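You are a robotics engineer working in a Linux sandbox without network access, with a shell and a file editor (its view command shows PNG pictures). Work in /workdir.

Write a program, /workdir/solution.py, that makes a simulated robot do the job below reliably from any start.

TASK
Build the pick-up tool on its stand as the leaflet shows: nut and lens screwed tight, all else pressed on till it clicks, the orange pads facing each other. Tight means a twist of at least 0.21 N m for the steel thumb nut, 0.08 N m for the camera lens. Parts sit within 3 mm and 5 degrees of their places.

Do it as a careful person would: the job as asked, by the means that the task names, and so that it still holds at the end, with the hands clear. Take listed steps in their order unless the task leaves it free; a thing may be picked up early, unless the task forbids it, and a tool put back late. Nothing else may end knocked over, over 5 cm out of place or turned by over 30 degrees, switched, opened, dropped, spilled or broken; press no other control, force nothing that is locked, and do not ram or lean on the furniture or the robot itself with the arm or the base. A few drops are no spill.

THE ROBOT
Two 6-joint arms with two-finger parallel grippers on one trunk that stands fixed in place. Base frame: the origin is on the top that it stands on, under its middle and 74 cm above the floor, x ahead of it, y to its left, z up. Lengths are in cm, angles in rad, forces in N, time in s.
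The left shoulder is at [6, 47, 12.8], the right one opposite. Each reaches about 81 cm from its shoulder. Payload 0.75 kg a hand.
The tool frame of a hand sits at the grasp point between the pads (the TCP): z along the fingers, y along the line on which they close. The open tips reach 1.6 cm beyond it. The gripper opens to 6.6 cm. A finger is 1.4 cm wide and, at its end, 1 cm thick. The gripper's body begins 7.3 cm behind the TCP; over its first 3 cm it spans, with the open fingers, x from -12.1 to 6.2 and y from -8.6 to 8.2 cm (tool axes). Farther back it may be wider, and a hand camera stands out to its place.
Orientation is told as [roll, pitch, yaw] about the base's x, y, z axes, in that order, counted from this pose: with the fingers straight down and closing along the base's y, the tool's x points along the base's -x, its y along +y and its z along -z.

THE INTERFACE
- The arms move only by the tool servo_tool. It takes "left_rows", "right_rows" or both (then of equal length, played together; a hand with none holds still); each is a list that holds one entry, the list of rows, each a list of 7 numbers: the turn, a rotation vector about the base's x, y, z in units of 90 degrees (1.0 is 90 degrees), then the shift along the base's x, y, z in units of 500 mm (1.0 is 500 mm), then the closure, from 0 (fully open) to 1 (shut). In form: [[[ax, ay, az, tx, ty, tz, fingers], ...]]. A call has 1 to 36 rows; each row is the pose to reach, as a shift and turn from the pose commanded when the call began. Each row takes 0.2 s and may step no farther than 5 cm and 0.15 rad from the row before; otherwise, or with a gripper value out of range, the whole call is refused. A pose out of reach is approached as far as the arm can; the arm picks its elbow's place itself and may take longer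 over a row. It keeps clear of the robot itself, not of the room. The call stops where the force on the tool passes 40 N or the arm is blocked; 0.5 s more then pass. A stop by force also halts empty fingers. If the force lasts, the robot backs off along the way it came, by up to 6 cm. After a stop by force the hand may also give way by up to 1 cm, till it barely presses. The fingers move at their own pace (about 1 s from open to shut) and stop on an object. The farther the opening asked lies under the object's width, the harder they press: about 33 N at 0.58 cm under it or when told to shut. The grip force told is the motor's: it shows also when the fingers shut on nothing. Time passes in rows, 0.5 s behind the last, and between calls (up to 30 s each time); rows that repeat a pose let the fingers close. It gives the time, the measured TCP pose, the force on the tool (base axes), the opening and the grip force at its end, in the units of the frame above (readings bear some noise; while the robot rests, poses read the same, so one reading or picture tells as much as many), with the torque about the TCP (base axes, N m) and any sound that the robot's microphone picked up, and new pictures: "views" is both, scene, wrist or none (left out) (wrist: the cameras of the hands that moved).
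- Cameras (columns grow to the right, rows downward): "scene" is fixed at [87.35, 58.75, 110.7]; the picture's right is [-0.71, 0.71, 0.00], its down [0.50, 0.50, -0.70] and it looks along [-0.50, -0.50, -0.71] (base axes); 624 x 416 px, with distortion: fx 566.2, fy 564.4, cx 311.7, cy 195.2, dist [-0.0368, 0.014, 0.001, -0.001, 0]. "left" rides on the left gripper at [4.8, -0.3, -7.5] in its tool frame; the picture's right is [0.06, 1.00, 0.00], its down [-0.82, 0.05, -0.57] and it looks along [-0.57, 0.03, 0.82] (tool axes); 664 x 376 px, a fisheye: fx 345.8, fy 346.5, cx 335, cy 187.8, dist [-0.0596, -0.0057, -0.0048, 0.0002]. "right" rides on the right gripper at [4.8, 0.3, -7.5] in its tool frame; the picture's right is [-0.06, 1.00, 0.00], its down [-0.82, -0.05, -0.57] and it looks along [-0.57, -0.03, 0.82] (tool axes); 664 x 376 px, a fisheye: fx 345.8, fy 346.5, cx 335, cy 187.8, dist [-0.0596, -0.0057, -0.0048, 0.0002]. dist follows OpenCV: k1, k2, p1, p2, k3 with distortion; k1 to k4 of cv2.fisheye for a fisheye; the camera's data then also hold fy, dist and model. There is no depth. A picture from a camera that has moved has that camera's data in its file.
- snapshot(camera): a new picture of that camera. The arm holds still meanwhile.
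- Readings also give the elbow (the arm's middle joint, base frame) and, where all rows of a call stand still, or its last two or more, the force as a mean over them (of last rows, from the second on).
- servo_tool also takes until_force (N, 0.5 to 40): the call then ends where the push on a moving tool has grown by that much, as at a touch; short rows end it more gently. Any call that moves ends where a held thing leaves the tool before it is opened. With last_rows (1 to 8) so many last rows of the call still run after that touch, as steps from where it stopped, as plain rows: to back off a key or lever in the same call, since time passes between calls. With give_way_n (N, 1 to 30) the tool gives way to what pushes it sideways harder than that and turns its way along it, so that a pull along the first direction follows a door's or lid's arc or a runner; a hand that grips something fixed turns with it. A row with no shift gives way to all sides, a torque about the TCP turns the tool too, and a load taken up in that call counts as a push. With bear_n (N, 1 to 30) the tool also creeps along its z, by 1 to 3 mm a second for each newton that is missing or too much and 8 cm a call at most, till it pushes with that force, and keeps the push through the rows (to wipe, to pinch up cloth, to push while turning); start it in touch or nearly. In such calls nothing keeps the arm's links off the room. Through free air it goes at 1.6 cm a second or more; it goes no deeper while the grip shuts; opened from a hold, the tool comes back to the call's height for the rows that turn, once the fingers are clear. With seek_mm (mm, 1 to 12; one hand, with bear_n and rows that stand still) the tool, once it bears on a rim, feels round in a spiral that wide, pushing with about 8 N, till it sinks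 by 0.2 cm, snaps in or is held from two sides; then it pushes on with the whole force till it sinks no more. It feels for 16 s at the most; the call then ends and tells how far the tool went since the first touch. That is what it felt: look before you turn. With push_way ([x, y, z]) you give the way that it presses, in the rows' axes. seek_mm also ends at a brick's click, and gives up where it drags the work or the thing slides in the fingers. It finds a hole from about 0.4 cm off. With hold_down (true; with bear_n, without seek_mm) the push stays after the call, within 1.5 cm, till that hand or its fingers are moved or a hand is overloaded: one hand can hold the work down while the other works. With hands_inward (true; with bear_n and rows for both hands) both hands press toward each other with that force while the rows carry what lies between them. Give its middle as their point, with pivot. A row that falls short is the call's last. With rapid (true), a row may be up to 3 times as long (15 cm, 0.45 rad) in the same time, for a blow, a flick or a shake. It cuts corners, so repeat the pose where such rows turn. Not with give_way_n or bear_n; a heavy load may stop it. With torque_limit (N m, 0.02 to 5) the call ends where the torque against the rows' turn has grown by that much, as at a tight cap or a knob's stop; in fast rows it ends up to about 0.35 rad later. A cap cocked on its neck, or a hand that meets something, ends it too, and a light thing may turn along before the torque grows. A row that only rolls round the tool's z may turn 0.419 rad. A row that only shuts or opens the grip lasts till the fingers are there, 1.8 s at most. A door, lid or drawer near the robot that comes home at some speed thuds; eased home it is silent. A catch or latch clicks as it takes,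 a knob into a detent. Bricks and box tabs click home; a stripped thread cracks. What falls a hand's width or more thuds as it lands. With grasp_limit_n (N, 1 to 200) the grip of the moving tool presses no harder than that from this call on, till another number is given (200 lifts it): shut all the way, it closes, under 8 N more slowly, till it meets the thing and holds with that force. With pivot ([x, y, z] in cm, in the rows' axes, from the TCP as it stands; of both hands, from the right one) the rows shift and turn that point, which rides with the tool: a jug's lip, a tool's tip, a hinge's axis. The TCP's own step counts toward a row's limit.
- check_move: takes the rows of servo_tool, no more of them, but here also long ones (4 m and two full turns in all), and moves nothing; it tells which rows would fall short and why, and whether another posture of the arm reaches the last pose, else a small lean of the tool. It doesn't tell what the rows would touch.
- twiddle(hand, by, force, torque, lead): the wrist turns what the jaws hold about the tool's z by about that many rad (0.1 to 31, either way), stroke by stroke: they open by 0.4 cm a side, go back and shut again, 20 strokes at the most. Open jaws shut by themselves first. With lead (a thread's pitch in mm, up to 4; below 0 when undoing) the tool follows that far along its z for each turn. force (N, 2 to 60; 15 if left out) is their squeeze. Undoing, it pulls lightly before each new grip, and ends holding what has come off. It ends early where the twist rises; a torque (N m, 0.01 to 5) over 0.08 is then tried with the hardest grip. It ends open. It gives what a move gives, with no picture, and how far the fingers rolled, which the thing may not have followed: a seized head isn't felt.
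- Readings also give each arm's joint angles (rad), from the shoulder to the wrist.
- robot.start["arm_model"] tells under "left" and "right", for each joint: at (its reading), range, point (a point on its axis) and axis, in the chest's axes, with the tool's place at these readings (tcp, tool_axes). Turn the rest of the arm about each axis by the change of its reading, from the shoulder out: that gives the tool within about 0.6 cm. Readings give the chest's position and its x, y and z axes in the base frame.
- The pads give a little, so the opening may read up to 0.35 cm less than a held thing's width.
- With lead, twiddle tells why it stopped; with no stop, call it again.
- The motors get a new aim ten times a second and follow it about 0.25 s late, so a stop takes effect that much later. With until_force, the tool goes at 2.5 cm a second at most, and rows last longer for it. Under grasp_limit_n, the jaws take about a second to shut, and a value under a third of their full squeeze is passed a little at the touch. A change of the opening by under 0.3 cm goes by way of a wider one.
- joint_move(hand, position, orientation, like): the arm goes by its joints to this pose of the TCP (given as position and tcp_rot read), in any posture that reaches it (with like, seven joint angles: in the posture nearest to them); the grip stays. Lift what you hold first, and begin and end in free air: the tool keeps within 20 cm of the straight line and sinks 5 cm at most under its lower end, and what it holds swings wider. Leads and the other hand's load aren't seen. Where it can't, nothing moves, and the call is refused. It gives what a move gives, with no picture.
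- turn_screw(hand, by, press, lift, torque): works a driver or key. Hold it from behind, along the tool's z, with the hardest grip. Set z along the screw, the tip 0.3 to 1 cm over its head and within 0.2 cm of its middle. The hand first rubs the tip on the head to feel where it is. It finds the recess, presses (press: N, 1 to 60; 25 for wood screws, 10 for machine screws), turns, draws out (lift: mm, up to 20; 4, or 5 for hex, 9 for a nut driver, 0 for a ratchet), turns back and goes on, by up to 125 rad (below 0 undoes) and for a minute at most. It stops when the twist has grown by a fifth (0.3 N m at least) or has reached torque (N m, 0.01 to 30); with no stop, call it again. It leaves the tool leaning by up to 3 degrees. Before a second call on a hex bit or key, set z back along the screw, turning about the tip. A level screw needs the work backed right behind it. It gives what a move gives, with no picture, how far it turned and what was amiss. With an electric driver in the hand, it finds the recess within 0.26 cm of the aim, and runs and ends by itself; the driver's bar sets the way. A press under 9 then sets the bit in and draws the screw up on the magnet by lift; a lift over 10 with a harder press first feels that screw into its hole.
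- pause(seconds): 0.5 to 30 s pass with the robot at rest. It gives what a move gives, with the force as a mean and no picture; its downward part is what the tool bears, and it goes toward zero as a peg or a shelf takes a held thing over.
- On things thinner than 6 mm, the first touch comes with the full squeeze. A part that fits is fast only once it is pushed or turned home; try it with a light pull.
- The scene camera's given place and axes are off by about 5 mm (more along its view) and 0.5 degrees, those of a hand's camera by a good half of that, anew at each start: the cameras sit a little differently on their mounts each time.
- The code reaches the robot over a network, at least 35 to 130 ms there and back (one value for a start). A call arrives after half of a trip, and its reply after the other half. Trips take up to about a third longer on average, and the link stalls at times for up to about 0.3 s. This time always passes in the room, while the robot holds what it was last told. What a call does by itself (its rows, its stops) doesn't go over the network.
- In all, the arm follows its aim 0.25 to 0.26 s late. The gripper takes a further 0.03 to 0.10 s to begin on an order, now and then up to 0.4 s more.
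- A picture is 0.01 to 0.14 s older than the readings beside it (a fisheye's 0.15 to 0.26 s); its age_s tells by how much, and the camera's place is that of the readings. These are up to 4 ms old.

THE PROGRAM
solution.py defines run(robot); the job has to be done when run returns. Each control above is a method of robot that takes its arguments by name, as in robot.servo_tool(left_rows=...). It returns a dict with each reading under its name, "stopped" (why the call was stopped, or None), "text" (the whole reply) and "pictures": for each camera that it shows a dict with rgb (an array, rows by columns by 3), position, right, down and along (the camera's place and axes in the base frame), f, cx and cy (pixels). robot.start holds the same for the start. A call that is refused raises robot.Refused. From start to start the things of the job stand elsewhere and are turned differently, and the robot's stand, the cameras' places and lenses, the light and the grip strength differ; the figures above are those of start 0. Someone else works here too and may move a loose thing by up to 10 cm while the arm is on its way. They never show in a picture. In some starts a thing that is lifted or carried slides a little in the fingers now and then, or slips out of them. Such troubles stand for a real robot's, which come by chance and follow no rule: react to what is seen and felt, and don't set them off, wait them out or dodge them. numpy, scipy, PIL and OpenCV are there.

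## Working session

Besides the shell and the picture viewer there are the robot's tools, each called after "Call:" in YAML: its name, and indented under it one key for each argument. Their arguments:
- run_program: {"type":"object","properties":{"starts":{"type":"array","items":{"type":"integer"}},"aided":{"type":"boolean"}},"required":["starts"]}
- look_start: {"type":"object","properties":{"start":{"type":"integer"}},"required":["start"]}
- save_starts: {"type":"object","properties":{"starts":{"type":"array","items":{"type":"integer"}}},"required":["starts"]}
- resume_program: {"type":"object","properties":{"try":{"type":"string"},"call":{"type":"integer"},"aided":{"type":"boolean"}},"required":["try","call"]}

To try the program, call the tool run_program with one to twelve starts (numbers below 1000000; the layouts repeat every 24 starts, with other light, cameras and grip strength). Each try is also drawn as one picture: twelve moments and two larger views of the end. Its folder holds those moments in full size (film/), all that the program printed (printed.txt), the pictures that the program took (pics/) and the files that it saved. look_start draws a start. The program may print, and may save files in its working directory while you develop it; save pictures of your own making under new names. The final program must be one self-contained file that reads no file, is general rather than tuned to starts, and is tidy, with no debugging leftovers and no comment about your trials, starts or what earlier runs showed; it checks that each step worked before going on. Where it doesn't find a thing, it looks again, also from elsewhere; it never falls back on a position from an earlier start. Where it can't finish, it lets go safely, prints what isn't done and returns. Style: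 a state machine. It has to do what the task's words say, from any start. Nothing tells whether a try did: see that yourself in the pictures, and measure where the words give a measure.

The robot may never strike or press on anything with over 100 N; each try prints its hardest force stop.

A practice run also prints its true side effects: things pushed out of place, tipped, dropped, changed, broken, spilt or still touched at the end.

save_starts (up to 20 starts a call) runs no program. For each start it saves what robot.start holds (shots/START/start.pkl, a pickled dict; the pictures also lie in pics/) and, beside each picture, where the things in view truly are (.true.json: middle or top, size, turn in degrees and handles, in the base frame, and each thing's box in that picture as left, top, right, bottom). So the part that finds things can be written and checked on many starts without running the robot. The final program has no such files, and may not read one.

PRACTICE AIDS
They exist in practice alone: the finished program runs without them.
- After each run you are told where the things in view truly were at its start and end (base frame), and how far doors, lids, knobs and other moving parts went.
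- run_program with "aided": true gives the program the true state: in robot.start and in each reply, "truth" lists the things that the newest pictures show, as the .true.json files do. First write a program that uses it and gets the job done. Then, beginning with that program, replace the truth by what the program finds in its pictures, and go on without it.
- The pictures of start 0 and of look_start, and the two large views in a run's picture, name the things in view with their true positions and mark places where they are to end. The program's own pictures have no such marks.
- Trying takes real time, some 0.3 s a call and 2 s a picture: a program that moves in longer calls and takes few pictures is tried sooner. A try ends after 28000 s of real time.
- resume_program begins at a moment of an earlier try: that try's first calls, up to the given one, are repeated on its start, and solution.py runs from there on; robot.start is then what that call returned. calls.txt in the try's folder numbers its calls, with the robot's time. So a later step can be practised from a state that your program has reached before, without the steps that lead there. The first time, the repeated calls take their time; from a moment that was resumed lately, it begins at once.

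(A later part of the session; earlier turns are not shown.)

```bash
cd /workdir; wc -l src/*; ls runs | tail -15
```

```text
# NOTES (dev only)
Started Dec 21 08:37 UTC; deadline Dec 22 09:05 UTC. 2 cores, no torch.
    14 src/ORDER
    87 src/a_base.py
    74 src/b_models.py
   122 src/b_shape.py
   193 src/c_view.py
    33 src/d_kin.py
    80 src/e_belief.py
   260 src/f_arm.py
   240 src/g_find.py
   137 src/g_measure.py
   208 src/h_plan.py
   385 src/i_cell.py
   190 src/i_plan.py
   171 src/i_world.py
   272 src/j_job.py
  2466 total
048_start163
048_start165
049_start157
049_start168
049_start169
049_start170
049_start173
049_start174
049_start179
049_start180
049_start182
049_start183
049_start188
049_start190
x044_57
```

```bash
cd /workdir; cat src/i_cell.py src/j_job.py
```

```text
# ----------------------------------------------------------------------------------------
# The skills of the hands
# ----------------------------------------------------------------------------------------

TOUCH, GENTLE, HARD = 2, 3.5, 200
STIFF = ("blue coupling", "red coupling", "ring light")
LOOKOUTS = [(22, 10, 40), (18, 26, 40), (22, 34, -40), (18, 18, -140)]


def resting_height(kind):
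    """How far above its seat a part is let go."""
    return THREADS[kind].start if kind in THREADS else 0.0


def clicks(kind):
    return kind != "plate" and kind not in THREADS


class Cell(World):
    def __init__(self, robot):
        super().__init__(robot)
        self.failed = []

    def travel(self, arm, goal):
        self.make_way(arm)
        self.go(arm, goal)

    def make_way(self, arm):
        for other in self.arms:
            if other is not arm:
                self.park(other)

    def park(self, arm):
        goal = downward(28, 40 * arm.sign, 22, 0)
        if np.linalg.norm((arm.tool - goal)[:3, 3]) > 3:
            self.go(arm, goal)

    def go(self, arm, goal):
        """Moves a hand over the things to a pose; an empty one that finds no way first goes back as it came."""
        path = next(filter(arm.can_follow, routes(arm, within_reach(arm, goal), self.obstacles())), None)
        if path is None:
            if arm.held or not arm.ways_back or not arm.follow(arm.ways_back.pop()):
                raise Trouble(f"the {arm.side} hand has no way there")
            return self.go(arm, goal)
        arm.ways_back = [] if arm.held else arm.ways_back[-2:] + [path[::-1] + [arm.q]]
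        if not arm.follow(path, holds=2):
            raise Trouble(f"the {arm.side} arm stopped on its way")
        if np.abs(arm.aim - arm.q).max() > 0.06:
            arm.sag = np.clip(arm.sag, -0.02, 0.02)
            arm.reset_aim()
            arm.glide(within_reach(arm, goal), 0.5, holds=2)

    def allowed(self, arm, tool, slack=0.0):
        """Whether the robot's guard against meeting itself lets the arm come down to a pose, and so far round it."""
        self.make_way(arm)
        around = [arm.joints(flat(*(slack * turn(Z * angle) @ (1, 0, -0.7))) @ tool) for angle in QUARTERS if slack]
        nearly = within_reach(arm, above(tool, 3 * leans_back(tool)))
        for via in [[]] + [[downward(*spot, 22, 0)] for spot in detours(arm, tool)[::2]]:
            stops = [within_reach(arm, raised(end, max(0, 20 - end[2, 3]))) for end in (arm.tool, *via, nearly)]
            path = arm.paced(arm.q, [arm.joints(stop) for stop in stops], 2) + arm.line(nearly, 2, stops[-1]) + arm.line(tool, 1, nearly)
            if arm.can_follow(path, around):
                return True
        return False

    # Looking

    def lookouts(self, sweep):
        """Poses from which the hands' cameras see the whole bench; each sweep looks from elsewhere."""
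        for arm in self.arms:
            for x, y, yaw in LOOKOUTS[::arm.sign]:
                yield arm, downward(x + 2 * sweep, (y - 4 * sweep) * arm.sign, 26 - 2 * sweep,
                                    (yaw + (0, -35, 25)[sweep]) * arm.sign * DEG, 22 * DEG)

    def survey(self):
        shots, sighted = [], set()
        for arm, goal in self.lookouts(0):
            self.travel(arm, goal)
            view = arm.look()
            if arm not in sighted and sight_fingers(arm, view):
                sighted.add(arm)
            self.discover(arm, view)
            shots.append(Shot(arm, arm.q, view))
        self.prune()
        self.surroundings = Surroundings(shots, self.things + self.fixtures[:1], self.fixtures[1:])
        self.follow_up(shots)
        self.surroundings = Surroundings(shots, self.things + self.fixtures[:1], self.fixtures[1:])

    def look_at(self, spot, distance, leans=(20, 8, -6), unlike=None):
        """Takes a picture of a spot with the hand that gets there most easily, from elsewhere than another shot."""
        obstacles, choices = self.obstacles(), []
        for arm, yaw, lean, back in product(self.arms, ROUND[::2], leans, (0, 7)):
            tool = downward(0, 0, 0, yaw, lean * DEG)
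            tool[:3, 3] = spot - apply(tool, arm.mount[:3, 3] + (distance + back) * np.array([-0.34, 0, 0.94]))
            cost, eye = hand_cost(arm, tool, FULL_OPENING, obstacles), apply(tool, arm.mount[:3, 3])
            hand = apply(tool, hand_points(FULL_OPENING))
            if cost < 12 and min(self.surroundings.room(hand), obstacles.room(hand)) > 2:
                cost += back / 2 + (leans[0] - lean) / 15 + np.abs(arm.joints(tool) - arm.q).max() / 2
                cost += 6 * (obstacles.room(np.linspace(spot, eye, 16)[2:]) < 0.5)
                cost += max(0, 12 - np.linalg.norm(eye - unlike.camera()[:3, 3])) / 3 if unlike else 0
                choices.append((cost, arm, tool))
        for _, arm, tool in sorted(choices, key=lambda choice: choice[0])[:16]:
            if self.allowed(arm, tool):
                arm.set_jaws(FULL_OPENING)
                self.travel(arm, tool)
                return [self.observe(arm)]
        return []

    def inspect(self, spot, distance, hints, least):
        """Looks at a spot from above and aslant, and notes the missing things that both pictures bear out."""
        for shot in self.look_at(spot, distance):
            scan = self.scan(shot)
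            guesses = scan.reweigh(hints, 8, 0.5) + scan.guesses(self.missing(), least - 0.15)
            guesses = [guess for guess in guesses if guess[0] > least - 0.07 and near(guess, spot) and self.vacant(*guess[1:])]
            for other in self.look_at(spot, distance, (-14, -2, 10), shot) if guesses else ():
                guesses = [((first[0] + second[0]) / 2, *first[1:]) for first, second in zip(guesses, self.scan(other).reweigh(guesses, 3, 0.2))]
            for merit, kind, at in distinct(guesses, least):
                if self.vacant(kind, at):
                    self.add(kind, at, resting_doubt(at, 2, 4, 0.25, 0.15)).merit = min(merit, SURE)

    def hints(self, shot, least):
        """What a picture may show of the missing things; a loose thing that should be just there and is not is missing too."""
        hints = self.scan(shot).guesses(self.missing(), least)
        gone = [thing for thing in self.things if not thing.base and thing.kind != "stand"
                and any(gap(thing, Thing(*hint[1:])) < -1 for hint in hints) and self.is_gone(shot, thing)]
        for thing in gone:
            self.drop(thing)
        return self.hints(shot, least) if gone else hints

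    def follow_up(self, shots, least=SURE - 0.03):
        """Takes a close look at whatever the pictures hint at of the missing things, however they lie."""
        hints, tried = [hint for shot in shots for hint in self.hints(shot, least - 0.15)], []
        for hint in distinct(hints, 0):
            _, kind, at = hint
            if len(tried) < 2 + len(shots) // 2 and self.vacant(kind, at) and not any(near(hint, spot) for spot in tried):
                tried.append(apply(at, SHAPES[kind].middle))
                close = sorted((hint for hint in hints if near(hint, tried[-1])), key=lambda hint: -hint[0])
                self.inspect(tried[-1], 19 + SHAPES[kind].radius, close[:4], least)

    def search(self, kinds, spots):
        """Looks about the spots for whatever is missing, then all over the bench while one of these kinds is.

        Each sweep is content with a fainter likeness.
        """
        for spot in spots:
            if self.missing():
                self.follow_up(self.look_at(spot, 30))
        for sweep in range(3):
            shots = []
            for arm, goal in self.lookouts(sweep):
                if set(kinds) & set(self.missing()) and self.allowed(arm, goal):
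                    self.travel(arm, goal)
                    shots.append(self.observe(arm))
                    self.follow_up(shots[-1:], SURE + 0.05)
            if set(kinds) & set(self.missing()):
                self.follow_up(shots, SURE - 0.07 * (sweep + 1))

    # Picking and putting

    def clearance(self, part, tool):
        """How far the jaws must rise from a pose to be clear of a part."""
        return top_of(part.shape, part.at) - apply(tool, jaw_points(2))[:, 2].min()

    def overhead(self, tool, least, room=1.5):
        """The hand lifted from a pose by at least so much, and till it has this room to open wide among the things."""
        obstacles = self.obstacles()
        poses = [above(tool, least + more) for more in range(12)]
        return next((at for at in poses if obstacles.room(apply(at, jaw_points(FULL_OPENING))) > room), poses[-1])

    def preview(self, plan):
        """Sights a seat with the empty hand, from where it will later hold a part that hides the seat."""
        plan.arm.set_jaws(FULL_OPENING)
        for height in (6, 2):
            self.travel(plan.arm, plan.seat.at(HANDLING[plan.part.kind].entry + height) @ plan.grip)
            self.observe(plan.arm)

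    def grasp(self, plan, least, squeeze=HARD):
        """Brings the open jaws round a part, making sure on the way that it is still there, and shuts them."""
        arm, part = plan.arm, plan.part
        clear = self.clearance(part, part.at @ plan.grip)
        arm.set_jaws(FULL_OPENING)
        self.travel(arm, self.overhead(part.at @ plan.grip, clear + 4, 2.7))
        if self.merit(self.observe(arm, [part]), part) < least:
            raise Trouble(f"the {part.kind} is not where it was")
        arm.grip(plan.width + 1.2)
        arm.glide(above(part.at @ plan.grip, clear + 0.7), 0.8, holds=2)
        if self.merit(self.observe(arm), part) < least - 0.3:
            raise Trouble(f"the {part.kind} is not where it was")
        arm.glide(part.at @ plan.grip, 0.25)
        if arm.reply["stopped"] or np.linalg.norm(arm.miss(part.at @ plan.grip)) > 0.55:
            raise Trouble(f"the hand did not get down to the {part.kind}")
        arm.grip(0, grasp_limit_n=squeeze)
        if abs(arm.opening - plan.width + 0.1) > 0.45:
            raise Trouble(f"the grip on the {part.kind} failed")

    def lift(self, plan):
        """Takes up the gripped part, first drawing it out if it lies under the arm's base; gives the place it left."""
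        arm, part = plan.arm, plan.part
        nearest = min((apply(part.at, part.shape.hull) - arm.shoulder)[:, :2], key=np.linalg.norm)
        out = unit(nearest) * max(0, 10.5 - np.linalg.norm(nearest))
        left = Seat(None, flat(*out) @ part.at)
        part.at = inverse(arm.tool) @ part.at
        part.at[1, 3] -= (part.at @ plan.grip)[1, 3]
        part.holder, part.base, part.knocked, arm.held, arm.width = arm, None, part.kind == "plate", part, arm.opening
        carry = adjoint(inverse(part.at))
        self.belief.reset(part, carry @ GRASPED @ carry.T)
        if out.any():
            arm.glide(flat(*out, 0.3) @ arm.tool, 0.5)
        arm.glide((above if leans_back(arm.tool) else raised)(arm.tool, 3), 0.8)
        self.observe(arm)
        return left

    def holding(self, arm, seat, height=0.0):
        """The hand's pose that has the held part at a height above its seat."""
        return seat.at(height) @ inverse(arm.held.at)

    def height(self, arm, seat):
        return -arm.miss(self.holding(arm, seat))[2]

    def set_down(self, arm, seat):
        """Puts the held part on the bench."""
        self.travel(arm, self.holding(arm, seat, 3))
        self.observe(arm)
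        arm.hover(self.holding(arm, seat), 0.8)
        arm.sink(self.holding(arm, seat, -0.3), 0.6)
        self.withdraw(arm, self.let_go(arm, seat))

    def bring(self, arm, seat):
        """Carries the held part to above its counterpart.

        A part that goes on another that is only clipped in is held gently from there on: when it snaps
        home out of a hard grip, it jerks the other loose.
        """
        self.travel(arm, self.holding(arm, seat, HANDLING[arm.held.kind].entry + 3))
        if seat.base.kind not in ("stand", "plate"):
            arm.grip(0, grasp_limit_n=GENTLE)
        self.observe(arm)

    def insert(self, arm, seat):
        """Puts the held part on its counterpart and presses it as far as the grip allows."""
        part, snaps, how = arm.held, arm.snaps, HANDLING[arm.held.kind]
        level = how.entry - 0.7 if part.kind == "plate" else -0.35 if clicks(part.kind) else resting_height(part.kind) - 0.15
        arm.hover(self.holding(arm, seat, level), how.entry - level + 1.1)
        self.observe(arm)
        part.knocked = True
        arm.sink(self.holding(arm, seat, level), how.entry - level - 0.15)
        if part.kind == "plate" and self.height(arm, seat) < how.entry - 0.3:
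            arm.glide(self.holding(arm, seat), 0.12)
            arm.sink(self.holding(arm, seat, 0.1), how.entry)
        elif seat.base.kind == "plate" and arm.snaps == snaps and self.height(arm, seat) < how.entry + 0.2:
            arm.press(self.holding(arm, seat, -0.3), 18)
        if arm.snaps == snaps:
            self.observe(arm)
            miss = arm.miss(self.holding(arm, seat))
            if -miss[2] > how.inside or np.hypot(*miss[:2]) > 0.25 or clicks(part.kind) and not how.pressing:
                raise Trouble(f"the {part.kind} does not go in")

    def let_go(self, arm, seat, height=0.0):
        """Opens the jaws a little, leaving the held part at a height above its seat; gives the part."""
        part = arm.part_with()
        self.rest_on(part, seat, height)
        arm.grip(arm.opening + 1.1)
        return part

    def rest_on(self, part, seat, height=0.0):
        if seat.base:
            part.at = seat.at(height) @ flat(0, 0, 0, yaw_of(inverse(seat.at()) @ part.at) * (symmetry(part.kind) > 4))
        part.base = seat.base
        self.belief.reset(part, spread(1, 0.1))

    def withdraw(self, arm, part):
        arm.glide(self.overhead(arm.tool, self.clearance(part, arm.tool) + 1.5), 0.7, holds=2)

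    def push_home(self, arm, part, seat):
        """Presses with the fingertips on top of a part that is below them; true if it bore them down on its seat."""
        snaps, top = arm.snaps, Z * part.shape.high[2]
        arm.grip(HANDLING[part.kind].pressing)
        lowest_edge = (0.25 + np.clip(-4 * arm.tool[2, 0], -0.6, 0.6), 0, TIP)
        goal = arm.reaching(apply(part.at, top), lowest_edge)
        arm.hover(goal, 1.0)
        borne = not arm.sink(raised(goal, -0.5), 0.5)
        if arm.snaps == snaps and part.kind in STIFF:
            arm.press(raised(goal, -0.9), 21)
        height = (apply(arm.tool, lowest_edge) - apply(seat.at(), top))[2]
        arm.rise(2.5)
        arm.glide(self.overhead(goal, 2.5), 0.7)
        arm.grip(FULL_OPENING)
        return borne and height < 0.35

    def sits(self, arm, part, seat, height, least):
        """Whether the hand's camera shows a part on its seat, or no more than a height above it, with the least support."""
        tall = part.shape.high[2]
        for rise in (0, 4):
            if rise:
< truncated lines 294-353 >
...self, arm, angle, rows, squeeze, twist):
        """Grips a part, turns it clockwise under a light push and eases off; gives the angle and whether it resisted."""
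        rest, start = arm.aim, arm.q[5]
        arm.grip(0, grasp_limit_n=TOUCH)
        arm.ramp(rest + arm.load(-Z * 7), 2, 0, grasp_limit_n=squeeze)
        arm.roll(angle, rows, torque_limit=twist)
        resisted, angle = "torque" in (arm.reply["stopped"] or ""), arm.q[5] - start
        arm.ramp(np.r_[rest[:5], arm.q[5]], 1, 0)
        return angle, resisted

    def screw(self, arm, part, seat):
        """Turns a part that stands below the open jaws till it resists the full twist twice running."""
        thread, opening = THREADS[part.kind], arm.opening
        length, twists = 2 * np.pi * thread.start / thread.pitch, thread.tight
        upright = downward(*apply(part.at, Z * (HANDLING[part.kind].tips + TIP)), yaw_of(arm.tool @ pose(rotation=DOWN)))
        arm.hover(upright, 0.4)
        low, high = self.stroke_range(arm, part)
        turned, resistances = 0.0, 0
        while turned < length + 20:
            part.at = seat.at(max(0, thread.start * (1 - turned / length)))
            self.wind_back(arm, part, low)
            if resistances or turned > length + 5:
                angle, resisted = self.stroke(arm, 1.0, 25, thread.hard, twists[0])
                if not resisted and turned > length:
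                    twists = twists[1:] or twists
            else:
                angle, resisted = self.stroke(arm, high - low, 1, thread.squeeze, thread.snug)
            arm.grip(opening)
            turned, resistances = turned + max(angle, 0.5), (resistances + 1) * resisted
            if resistances == 3:
                part.at = seat.at()
                return self.withdraw(arm, part)
        raise Trouble(f"the {part.kind} does not get tight")
# ----------------------------------------------------------------------------------------
# The job, as a state machine
# ----------------------------------------------------------------------------------------

Step = namedtuple("Step", "kind base place")
STEPS = [
    Step("plate", "stand", flat(0, 0, STAND_TOP)),
    Step("nut", "stand", flat(0, 0, STAND_TOP + 2.4)),
    Step("blue coupling", "plate", flat(0.8, -3.8, 0.8)),
    Step("red coupling", "plate", flat(-2.6, -3.8, 0.8)),
    Step("vacuum block", "plate", flat(6.2, 3.3, 0.8)),
    Step("gripper body", "plate", flat(6.2, -1.8, 0.8)),
    Step("camera", "plate", flat(-6.6, 0, 0.8)),
    Step("lens", "camera", flat(0, 0, 4.45)),
    Step("cup", "vacuum block", flat(-1.6, 0, 5.45)),
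    Step("cup", "vacuum block", flat(1.6, 0, 5.45)),
    Step("finger", "gripper body", flat(-1.6, 0, 4.05)),
    Step("finger", "gripper body", flat(1.6, 0, 4.05, np.pi)),
    Step("ring light", "lens", flat(0, 0, 2.05)),
    Step("diffuser", "ring light", flat(0, 0, 0.9)),
]

State = Enum("State", "SURVEY SEARCH CHOOSE PICK SET_DOWN BRING INSERT CHECK PRESS TIGHTEN RESEAT RECOVER PARK END")


class Job:
    """Each state is a method that does its work and gives the next state; any trouble leads to RECOVER."""

    MOST_TROUBLES, MOST_TRIES, MOST_RESEATS = 16, 5, 14

    def __init__(self, robot):
        self.cell = Cell(robot)
        self.mounted, self.spots, self.touched, self.suspects = [], [], [], []
        self.plan = self.home = None
        self.troubles = self.moves = self.tries = self.pushes = self.snaps = self.reseats = self.unmended = 0
        self.surveyed = self.tight = False

    def run(self, state=State.SURVEY):
        while state is not State.END:
            try:
                state = getattr(self, state.name.lower())()
            except (Trouble, self.cell.robot.Refused) as trouble:
                print(f"Trouble: {trouble}.")
                self.troubles += 1
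                state = State.RECOVER if self.troubles < self.MOST_TROUBLES + 4 else State.END
        left = [step.kind for step in STEPS[len(self.mounted):]]
        if left:
            print("Not mounted:", ", ".join(left))
        if self.unclipped() > 0:
            print("Not all the mounted parts are clicked in.")
        elif not left:
            print("The tool is built.")

    def unclipped(self):
        """How many of the mounted parts have come unclipped, by the sounds that were heard."""
        return sum(clicks(part.kind) for part in self.mounted) - sum(arm.snaps - arm.pops for arm in self.cell.arms)

    def is_fast(self):
        """Whether the part in work has been turned tight or has clicked, if it needs to."""
        kind = self.plan.part.kind
        return self.tight if kind in THREADS else not clicks(kind) or self.plan.arm.snaps > self.snaps

    def badly_held(self, least):
        """Whether the part in the hand was seen with less than the least support, or has tipped in the jaws."""
        return self.plan.part.support < least or tilt_of(self.plan.grip @ self.plan.part.at) > 16 * DEG

    def lose(self, part):
        """Gives up the belief on where a part is, so that it will be searched for."""
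        if part in self.cell.things:
            self.cell.drop(part)
            self.spots.append(part.at[:3, 3] * (1, 1, 0))

    def survey(self):
        self.cell.survey()
        self.surveyed = True
        return State.SEARCH

    def search(self):
        self.plan, spots, self.spots = None, self.spots, []
        needed = [kind for step in STEPS[len(self.mounted):][:1] for kind in (step.kind, step.base)]
        self.cell.search(needed, spots)
        if needed and not (self.loose_parts() and self.cell.all_of(needed[1])):
            print("Not found:", ", ".join(self.cell.missing()))
            return State.PARK
        return State.CHOOSE

    def loose_parts(self):
        """The parts at hand for the next step."""
        return [part for part in self.cell.all_of(STEPS[len(self.mounted)].kind) if part not in self.mounted]

    def seat(self, ahead=0):
        step = STEPS[len(self.mounted) + ahead]
        return Seat(self.cell.all_of(step.base)[0], step.place)

    def plan_for(self, part, ahead=0):
        return Planner(self.cell, part).mounting(self.seat(ahead), 5 + 8 * self.moves)

    def sequel_cost(self, plan):
        """The cost of mounting the other part of a pair after the one of this plan."""
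        part = plan.part
        at, part.at = part.at, self.seat().at()
        sequel = self.plan_for(next(other for other in self.loose_parts() if other is not part), 1)
        part.at = at
        return sequel.cost if sequel else 99

    def as_built(self, count):
        """Stand-ins for the parts of the first steps, in the places that they are to have."""
        things = self.cell.all_of("stand")
        for step in STEPS[:count]:
            base = next(thing for thing in things if thing.kind == step.base)
            things.append(Thing(step.kind, base.at @ step.place, base))
        return things[1:]

    def rescue(self):
        """A plan to move a part from where the tool, as it grows, would keep the hands off it; if there is one."""
        cell = self.cell
        for kind, count in {step.kind: count for count, step in enumerate(STEPS) if count}.items():
            for part in (part for part in cell.all_of(kind) if gap(part, cell.all_of("stand")[0]) < 6):
                later, planner = Planner(cell, part, cell.obstacles(more=self.as_built(count))).gripping(), Planner(cell, part)
                cost = later.cost if later else np.inf
                now = planner.gripping() if cost > 11 else None
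                if now and now.cost < cost - 4 and (plan := planner.moving()):
                    return plan
        return None

    def clearing(self, part):
        """A plan to move the loose part that most keeps the hands off this one; if that would help."""
        cell = self.cell
        loose = [thing for thing in cell.things if thing.kind in HANDLING and thing not in (part, *self.mounted)]
        plan = loose and Planner(cell, part, cell.obstacles(*loose)).gripping()
        if not plan or Planner(cell, part).gripping():
            return None
        hand = apply(part.at @ plan.grip, hand_points(plan.width + 1.2))
        return Planner(cell, min(loose, key=lambda thing: Obstacles([thing], cell.surroundings).room(hand))).moving()

    def choose(self):
        self.plan = None
        if self.unclipped() > self.unmended:
            self.suspects = self.suspects if self.reseats else self.likely_loose()
            if self.suspects and self.reseats < self.MOST_RESEATS:
                return State.RESEAT
        self.reseats, self.unmended = 0, max(self.unclipped(), 0)
        if len(self.mounted) == len(STEPS) or self.troubles >= self.MOST_TROUBLES:
            return State.PARK
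        self.plan = self.rescue() if not self.mounted and self.moves < 4 else None
        if self.plan:
            return State.PICK
        parts = self.loose_parts()
        plans = list(filter(None, map(self.plan_for, parts))) or list(filter(None, [self.clearing(parts[0])]))
        if not plans:
            self.troubles += 3
            for part in parts:
                self.lose(part)
            raise Trouble(f"no hand can get at the {parts[0].kind}")
        self.plan = priced(plans, self.sequel_cost)[0] if len(plans) > 1 else plans[0]
        return State.PICK

    def pick(self):
        part, base = self.plan.part, self.plan.seat.base
        part.base, self.touched = None, (base.stack() if base else []) + [part]
        if part.kind == "plate" and base:
            self.cell.preview(self.plan)
        self.cell.grasp(self.plan, part.merit - 0.07 - 0.04 * min(self.troubles, 4))
        self.home, self.tries = Seat(None, part.at), 0
        self.home = self.cell.lift(self.plan)
        return State.BRING if base else State.SET_DOWN

    def set_down(self):
        self.cell.set_down(self.plan.arm, self.plan.seat)
        self.lose(self.plan.part)
        self.troubles, self.moves = self.troubles + 1, self.moves + 1
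        return State.SEARCH

    def bring(self):
        self.pushes, self.snaps, self.tight = 0, self.plan.arm.snaps, False
        self.cell.bring(self.plan.arm, self.plan.seat)
        if self.badly_held(HELD_FIT - 0.08):
            raise Trouble(f"the {self.plan.part.kind} has shifted too far in the hand")
        return State.INSERT

    def insert(self):
        """Each further try with the same grip aims a little to another side of the seat."""
        cell, arm, part, seat = self.cell, self.plan.arm, self.plan.part, self.plan.seat
        aside = turn(Z * 2.4 * self.troubles) @ X * 0.13 * (self.tries > 0)
        cell.insert(arm, Seat(seat.base, seat.place @ pose(aside)))
        cell.withdraw(arm, cell.let_go(arm, seat, resting_height(part.kind)))
        return State.CHECK

    def check(self):
        """A part that sits in its place is made fast if it is not yet; any other is taken up anew."""
        part, fast = self.plan.part, self.is_fast()
        height, least = (0.3, 0.25) if fast else (HANDLING[part.kind].inside + 0.1, GOOD_FIT)
        if fast:
            self.cell.rest_on(part, self.plan.seat)
        if not self.cell.sits(self.plan.arm, part, self.plan.seat, height, least) or not fast and self.pushes == 2:
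            print(f"Trouble: the {part.kind} does not sit in its place.")
            self.troubles, part.base = self.troubles + 2, None
            if part.support < GOOD_FIT:
                self.lose(part)
            return State.SEARCH
        if not fast:
            return State.TIGHTEN if part.kind in THREADS else State.PRESS
        self.cell.rest_on(part, self.plan.seat)
        self.mounted.append(part)
        self.troubles, self.moves, self.cell.failed = 0, 0, []
        return State.SEARCH

    def press(self):
        """A part that is down on its seat and bears a second push without a sound has clicked unheard."""
        self.pushes += 1
        if self.cell.push_home(self.plan.arm, self.plan.part, self.plan.seat) and self.pushes == 2 and not self.is_fast():
            self.plan.arm.snaps += 1
        return State.CHECK

    def tighten(self):
        self.cell.screw(self.plan.arm, self.plan.part, self.plan.seat)
        self.tight = True
        return State.CHECK

    def likely_loose(self):
        """The parts that may have come unclipped, each with a squeeze to try; the lowest under the last part is likeliest."""
        clipped = [part for part in self.mounted if clicks(part.kind)]
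        stack = [part for part in self.touched if part in clipped]
        beside = sorted((part for part in clipped if part not in stack), key=lambda part: gap(part, self.touched[-1]))
        return ([(part, squeeze) for part in stack[:1] for squeeze in (6, 9, 14)] + [(part, 9) for part in stack[1:]]
                + [(part, HARD) for part in stack[:1] if part.kind == "camera"] + [(part, 9) for part in beside[:3]])

    def reseat(self):
        """Tries the next suspect; where that unclips something more, the part and its lowest base become suspects."""
        part, squeeze = self.suspects.pop(0)
        self.reseats += 1
        planner = Planner(self.cell, part)
        overhung = any(other.kind == "ring light" and part in other.stack()[:-1] for other in self.mounted)
        plan = planner.ducking() if overhung else planner.gripping()
        if plan:
            pops = plan.arm.pops
            clicked = self.cell.reseat(plan, HARD if part.kind in STIFF else squeeze)
            self.suspects = [suspect for suspect in self.suspects if not (clicked and suspect[0] is part)]
            if plan.arm.pops > pops:
                self.suspects[:0] = [(part, 14), (part.stack()[2], 6), (part.stack()[2], 9)][clicked:]
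        return State.CHOOSE

    def recover(self):
        cell, plan = self.cell, self.plan
        unclipped = self.unclipped()
        for arm in cell.arms:
            cell.back_off(arm)
        if plan and plan.arm.held:
            if self.unclipped() > max(unclipped, 0) and plan.seat.base and plan.seat.base.kind == "plate":
                plan.arm.snaps += 1  # it came off with a pop, so it had clicked unheard
            self.tries += 1
            if self.tries >= self.MOST_TRIES or self.troubles >= self.MOST_TROUBLES or self.badly_held(HELD_FIT):
                self.plan = plan._replace(seat=self.home)
                cell.failed.append((plan.arm, self.home.at() @ plan.grip))
            return State.BRING if self.plan.seat.base else State.SET_DOWN
        if self.troubles >= self.MOST_TROUBLES:
            return State.PARK
        if plan and plan.part in cell.things:
            if plan.part.base:
                return State.CHECK
            cell.failed.append((plan.arm, plan.part.at @ plan.grip))
            self.lose(plan.part)
        return State.SEARCH if self.surveyed else State.SURVEY

    def park(self):
        for arm in self.cell.arms:
            self.cell.park(arm)
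        return State.END


def run(robot):
    Job(robot).run()
```

```bash
cd /workdir; sed -n 290,356p src/i_cell.py
```

```text
        """Whether the hand's camera shows a part on its seat, or no more than a height above it, with the least support."""
        tall = part.shape.high[2]
        for rise in (0, 4):
            if rise:
                arm.glide(within_reach(arm, above(arm.tool, rise)), holds=2)
            shot = self.observe(arm, [part])
            off = inverse(seat.at()) @ part.at
            top = apply(off, Z * tall) - Z * tall
            if (np.hypot(*top[:2]) < 0.25 + 0.04 * tall and top[2] < height and tilt_of(off) < (4 + 16 / part.shape.radius) * DEG
                    and (part.support > least or self.merit(shot, part) > 0.7)):
                return True
        return False

    def back_off(self, arm):
        """Frees a hand from whatever it has met; a part that it carries stays in it."""
        if arm.closure > 0.95:
            arm.grip(0 if arm.held else arm.opening + 1.1, grasp_limit_n=HARD)
        if arm.tool[2, 3] < 18:
            arm.glide(within_reach(arm, (raised if arm.held else above)(arm.tool, 4)), 0.5, holds=2)
            arm.distrust()

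    def reseat(self, plan, squeeze):
        """Holds a mounted part and slides the hand down on it; true if it clicked."""
        arm, snaps = plan.arm, plan.arm.snaps
        self.grasp(plan, 0.5, squeeze)
        goal = raised(arm.tool, -0.35)
        if arm.snaps == snaps:
            arm.sink(goal, 1)
        if arm.snaps == snaps and squeeze == HARD:
            arm.press(raised(goal, -0.4), 18)
        arm.grip(plan.width + 1.2)
        self.withdraw(arm, plan.part)
        return arm.snaps > snaps

    # Screwing

    def stroke_range(self, arm, part):
        """Between which angles the wrist can roll round a part that stands between the open jaws."""
        obstacles = self.obstacles(part)

        def crowding(q):
            tool = arm.tool_at(q)
            return hand_cost(arm, tool, arm.opening, obstacles) - min(strain(arm, tool), 99)

        for most in (3, 1, 0.3, np.inf):
            ends = []
            for step in np.outer((-0.1, 0.1), np.eye(6)[5]):
                q = arm.q
                while crowding(q + step) < most:
                    q = q + step
                ends.append(q)
            if ends[1][5] - ends[0][5] > 1.2 and arm.can_follow(arm.paced(arm.q, ends)):
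                return max(ends[0][5], -2.8), min(ends[1][5], 2.8)
        raise Trouble(f"the hand has no room to turn the {part.kind}")

    def wind_back(self, arm, part, angle):
        """Rolls the open jaws to an angle and lets them down round a part, so that the arm will follow its thread."""
        lifted = arm.aim + arm.nudge(Z * 1.5)
        roll = np.eye(6)[5] * (angle - arm.aim[5])
        arm.play([lifted, lifted + roll, arm.aim + arm.nudge(Z * 0.4) + roll])
        if not arm.sink(arm.reaching(apply(part.at, Z * HANDLING[part.kind].tips))):
            raise Trouble(f"the hand did not get down to the {part.kind}")

    def stroke(self, arm, angle, rows, squeeze, twist):
        """Grips a part, turns it clockwise under a light push and eases off; gives the angle and whether it resisted."""
        rest, start = arm.aim, arm.q[5]
        arm.grip(0, grasp_limit_n=TOUCH)
```

```bash
cd /workdir; cat src/f_arm.py
```

```text
# ----------------------------------------------------------------------------------------
# An arm: readings, its camera, and motion in spite of soft joints
# ----------------------------------------------------------------------------------------

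FULL_OPENING = 6.6
TIP = 1.5
MOST_ROWS = 36


class Trouble(Exception):
    """A step did not go as it should."""


class Arm:
    DEAD_BAND = np.array([5, 10, 4.5, 3, 2.5, 5]) * 1e-3
    STIFFNESS = np.array([85, 265, 227, 48, 42, 10.4])
    OFFSETS = np.array([1.5, 1.5, 1.5, 1.5, 1.5, 4.0]) * DEG
    WOBBLE = np.array([0.06, 0.08, 0.08, 0.15, 0.15, 0.2]) * DEG

    def __init__(self, robot, side, belief):
        self.robot, self.side, self.belief = robot, side, belief
        self.sign = 1 if side == "left" else -1
        self.shoulder = np.array([6.0, 47.0 * self.sign, 12.8])
        self.lens = Lens(robot.start["pictures"][side])
        axes = np.array([[0.06 * self.sign, 0.998, 0], [-0.817, 0.049 * self.sign, -0.575],
                         [-0.574, 0.034 * self.sign, 0.818]]).T
        self.mount = pose((4.75, -0.29 * self.sign, -7.55), Rotation.from_matrix(axes).as_matrix())
        self.offsets, self.wobble, self.lead, self.sag = np.zeros((4, 6))
        self.closure, self.q, self.held, self.width = 0.0, None, None, 0.0
        self.snaps, self.pops, self.ways_back = 0, 0, []
        belief.reset(self, block_diag(np.diag(self.OFFSETS ** 2), np.diag(self.WOBBLE ** 2), spread(0.3, 0.25)))
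        self.take(robot.start)
        self.aim = joints_for(self.shoulder, pose(robot.start[side + "_position"], DOWN))
        self.free = True

    def correct(self, change):
        self.offsets = self.offsets + change[:6]
        self.wobble = self.wobble + change[6:12]
        self.mount = moved(self.mount, change[12:])

    def take(self, reply):
        """Notes the readings; the farther the joints have moved, the less is known of their wobble."""
        side = self.side
        rotation = Rotation.from_euler("xyz", reply[side + "_tcp_rot"]).as_matrix() @ DOWN
        q = joints_for(self.shoulder, pose(reply[side + "_position"], rotation))
        if self.q is not None:
            way = np.abs(q - self.q)
            kept = np.exp(-way / 0.15 - way.max() / 0.6)
            self.wobble = self.wobble * kept
            noise = np.r_[np.ones(6) * way.max() * (0.015 * DEG) ** 2, (1 - kept ** 2) * self.WOBBLE ** 2, np.zeros(6)]
            self.belief.evolve(self, np.r_[np.ones(6), kept, np.ones(6)], np.diag(noise))
        self.q, self.reply = q, reply
        self.opening = reply[side + "_gripper_width"]
        return reply

    def distrust(self):
        """Allows that the hand may be some millimetres from where it is believed to be."""
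        self.belief.evolve(self, np.ones(18), np.diag(np.r_[np.zeros(6), 3 * self.WOBBLE, np.zeros(6)] ** 2))

    @property
    def tool(self):
        return self.tool_at(self.q)

    def tool_at(self, q):
        return chain(self.shoulder, q + self.offsets + self.wobble)[0]

    def joints(self, tool):
        """The readings at which the tool truly has this pose."""
        return joints_for(self.shoulder, tool) - self.offsets - self.wobble

    def joint_twists(self, frame):
        """How the tool moves with each joint, as twists in the axes of a frame."""
        _, points, axes = chain(self.shoulder, self.q + self.offsets + self.wobble)
        return adjoint(inverse(frame)) @ np.c_[axes, np.cross(points, axes)].T

    def sight(self, thing):
        """The thing's pose as the camera should see it, and how that depends on what the belief holds."""
        if thing.holder is self:
            seen_at, by_joints = inverse(self.mount) @ thing.at, np.zeros((6, 6))
        else:
            seen_at, by_joints = inverse(self.tool @ self.mount) @ thing.at, self.joint_twists(thing.at)
        return seen_at, {thing: np.eye(6), self: -np.hstack([by_joints, by_joints, adjoint(inverse(seen_at))])}

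    def look(self):
        """Takes a picture in a call that holds still, which unlike a snapshot also tells the sounds."""
        self.hold(1, views="wrist")
        return View(self.reply["pictures"][self.side], self.lens, self.mount, self.opening)

    def rows(self, path):
        start = chain(self.shoulder, self.aim)[0]
        rows, before = [], np.zeros(3)
        for q in path:
            tool = chain(self.shoulder, q)[0]
            vector = turn_vector(tool[:3, :3] @ start[:3, :3].T)
            before = min(vector, vector - 2 * np.pi * unit(vector), key=lambda v: np.linalg.norm(v - before))
            rows.append(np.r_[before / (np.pi / 2), (tool[:3, 3] - start[:3, 3]) / 50, self.closure].tolist())
        return {self.side + "_rows": [rows]}

    def paced(self, start, stops, share=1.0):
        """The stops, with as many rows between them as keep each step within a share of what a row may take."""
        path = []
        for end in stops:
            tools = [chain(self.shoulder, q)[0] for q in np.linspace(start, end, 2 + int(np.abs(end - start).max() / 0.2))]
            steps = np.array([twist_between(a, b) for a, b in zip(tools, tools[1:])])
            turning = 0.4 if np.abs(end - start)[:5].max() < 1e-9 else 0.14
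            longest = max(np.linalg.norm(steps[:, :3], axis=1).max() / turning, np.linalg.norm(steps[:, 3:], axis=1).max() / 4.6)
            path += list(np.linspace(start, end, 2 + int(len(steps) * longest / share))[1:])
            start = end
        return path

    def play(self, path, views="none", **options):
        """Moves the joints' aim along a path; true if it was run to its end."""
        path = self.paced(self.aim, path)
        for first in range(0, len(path), MOST_ROWS):
            part = path[first:first + MOST_ROWS]
            reply = self.take(self.robot.servo_tool(**self.rows(part), views=views, **options))
            stopped = bool(reply["stopped"]) or "out of reach" in reply["text"]
            self.aim, self.free = self.q if stopped else part[-1], False
            heard = reply.get("heard") or ""
            self.snaps, self.pops = self.snaps + heard.count("snap"), self.pops + heard.count("pop")
            if self.held and (self.opening < 0.55 * self.width or "left the tool" in (reply["stopped"] or "")):
                raise Trouble(f"the {self.part_with().kind} slipped out of the {self.side} hand")
            if stopped:
                return False
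        return True

    def part_with(self):
        """Notes that the hand no longer holds its part; gives the part."""
        part, self.held = self.held, None
        part.at, part.holder = self.tool @ part.at, None
        return part

    def aims(self, path):
        """The aims that take the joints along a path: ahead of them by their sag and their dead band."""
        if self.free:
            self.sag = self.aim - self.q - self.lead
        aims = []
        for before, q in zip([self.q] + path, path):
            self.lead = np.clip(self.lead + 3 * (q - before), -self.DEAD_BAND, self.DEAD_BAND)
            aims.append(q + self.lead + self.sag)
        return aims

    def follow(self, path, holds=1, **options):
        """Moves the joints along a path in free air; true if they got to its end."""
        aims = self.aims(path)
        self.free = self.play(aims + aims[-1:] * holds, **options)
        return self.free

    def load(self, force):
        """How far the aim must be from the joints for the hand to push with a force."""
        return force @ self.joint_twists(pose(self.tool[:3, 3]))[3:] / 100 / self.STIFFNESS

    def nudge(self, shift, yaw=0.0):
        """The joints' change for a short shift of the fingertips by the shoulder's lift and the wrist alone.

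        Unlike a straight move, it keeps its line even where a joint sticks or the hand is held up.
        """
        joints, change = [1, 3, 4, 5], np.zeros(6)
        twists = self.joint_twists(pose(apply(self.tool, Z * TIP)))
        change[joints] = np.linalg.solve(twists[2:, joints], np.r_[yaw, shift])
        return change

    def ramp(self, aim, rows, holds=1, **options):
        return self.play(list(np.linspace(self.aim, aim, rows + 1)[1:]) + [aim] * holds, **options)

    def roll(self, angle, rows=1, holds=0, **options):
        return self.ramp(self.aim + np.r_[np.zeros(5), angle], rows, holds, **options)

    def reset_aim(self):
        """Makes the aim known again by naming a pose outright."""
        goal = chain(self.shoulder, self.q + self.sag)[0]
        angles = Rotation.from_matrix(goal[:3, :3] @ DOWN).as_euler("xyz")
        aim = self.q + self.sag
        self.take(self.robot.joint_move(hand=self.side, position=goal[:3, 3].tolist(), orientation=angles.tolist(),
                                        like=list(self.reply[self.side + "_joint angles"])))
        self.aim, self.free = aim, False

    def line(self, goal, step, start=None):
        """Joint readings along a straight line to a pose."""
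        start = self.tool if start is None else start
        shift, turning = goal[:3, 3] - start[:3, 3], turn_vector(goal[:3, :3] @ start[:3, :3].T)
        n = int(max(np.linalg.norm(shift) / step, np.linalg.norm(turning) / 0.11)) + 1
        return [self.joints(pose(start[:3, 3] + shift * k / n, turn(turning * k / n) @ start[:3, :3]))
                for k in range(1, n + 1)]

    def glide(self, goal, step=3.0, **options):
        return self.follow(self.line(goal, step), **options)

    def can_follow(self, path, more=()):
        few = [path[k] for k in np.unique(np.linspace(0, len(path) - 1, 30).astype(int))] + list(more)
        try:
            return "every row is in reach" in self.robot.check_move(**self.rows(np.array(few) + self.sag))["text"]
        except self.robot.Refused:
            return False

    def hold(self, rows, **options):
        free = self.free
        done = self.play([self.aim] * rows, **options)
        self.free = free and done
        return done

    def grip(self, opening, **options):
        self.set_jaws(opening)
        return self.hold(1, **options)

    def set_jaws(self, opening):
        """Sets the opening that the next rows ask for."""
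        self.closure = float(np.clip(1 - opening / FULL_OPENING, 0, 1))

    # Moves near and in touch

    def reaching(self, point, tip=Z * TIP):
        """The hand's pose, shifted so that a point of it lies at a point of the room."""
        return pose(point - apply(self.tool, tip)) @ self.tool

    def miss(self, goal):
        """The shift that the fingertips, or the foot of what they hold, still lack to a pose."""
        foot = self.held.at[:3, 3] if self.held else Z * TIP
        return apply(goal, foot) - apply(self.tool, foot)

    def hover(self, goal, height):
        """Goes to where the shoulder's lift alone will bring the hand down to a pose, and comes there from above."""
        high, low = (self.joints(goal) + self.nudge(Z * h) for h in (height + 1.5, height))
        rows = len(self.line(raised(goal, height + 1.5), 0.5))
        self.follow([*np.linspace(self.q, high, rows + 1)[1:], *np.linspace(high, low, 6)[1:]], holds=1)

    def steer(self, goal, drop, guided):
        """The joints' change that lets the hand down and halves its sideways miss; a guided hand is left some slack."""
        aside, yaw = self.miss(goal)[:2], yaw_of(goal @ inverse(self.tool))
        aside = unit(aside) * max(0, np.linalg.norm(aside) - 0.1 * guided)
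        return self.nudge(np.r_[aside / 2, -drop], np.sign(yaw) * max(0, abs(yaw) - 0.015 * guided) / 2)

    def sink(self, goal, guide=0.0):
        """Lets the hand down in short steps; true if it got to a pose or something clicked.

        Below the height of the guide, what it holds is led by what it enters.
        """
        snaps, lowest, patience = self.snaps, -self.miss(goal)[2], 8
        while (height := -self.miss(goal)[2]) > 0.06 and self.snaps == snaps:
            if height < lowest - 0.1:
                lowest, patience = height, max(patience, 5)
            if not patience or not self.ramp(self.aim + self.steer(goal, 0.2 * (patience > 2), height < guide), 2, 0):
                return False
            patience -= 1
        return True

    def rise(self, height):
        """Takes the fingertips straight off what they press on, without dragging it sideways."""
        self.ramp(self.aim + self.nudge(Z * height), int(height / 0.3), 0)

    def press(self, goal, most):
        """Pushes down ever harder, with at most this force, till something clicks or the hand is at a pose."""
        rest, snaps, height, force = self.aim, self.snaps, -self.miss(goal)[2], 3
        while force <= most and height > 0 and self.snaps == snaps:
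            if not self.ramp(rest + self.load(-Z * force), 2):
                break
            before, height = height, -self.miss(goal)[2]
            rest = rest + self.steer(goal, before - height, True)
            force += 3 * (before - height < 0.1)
        self.ramp(rest, 2, 0)
```

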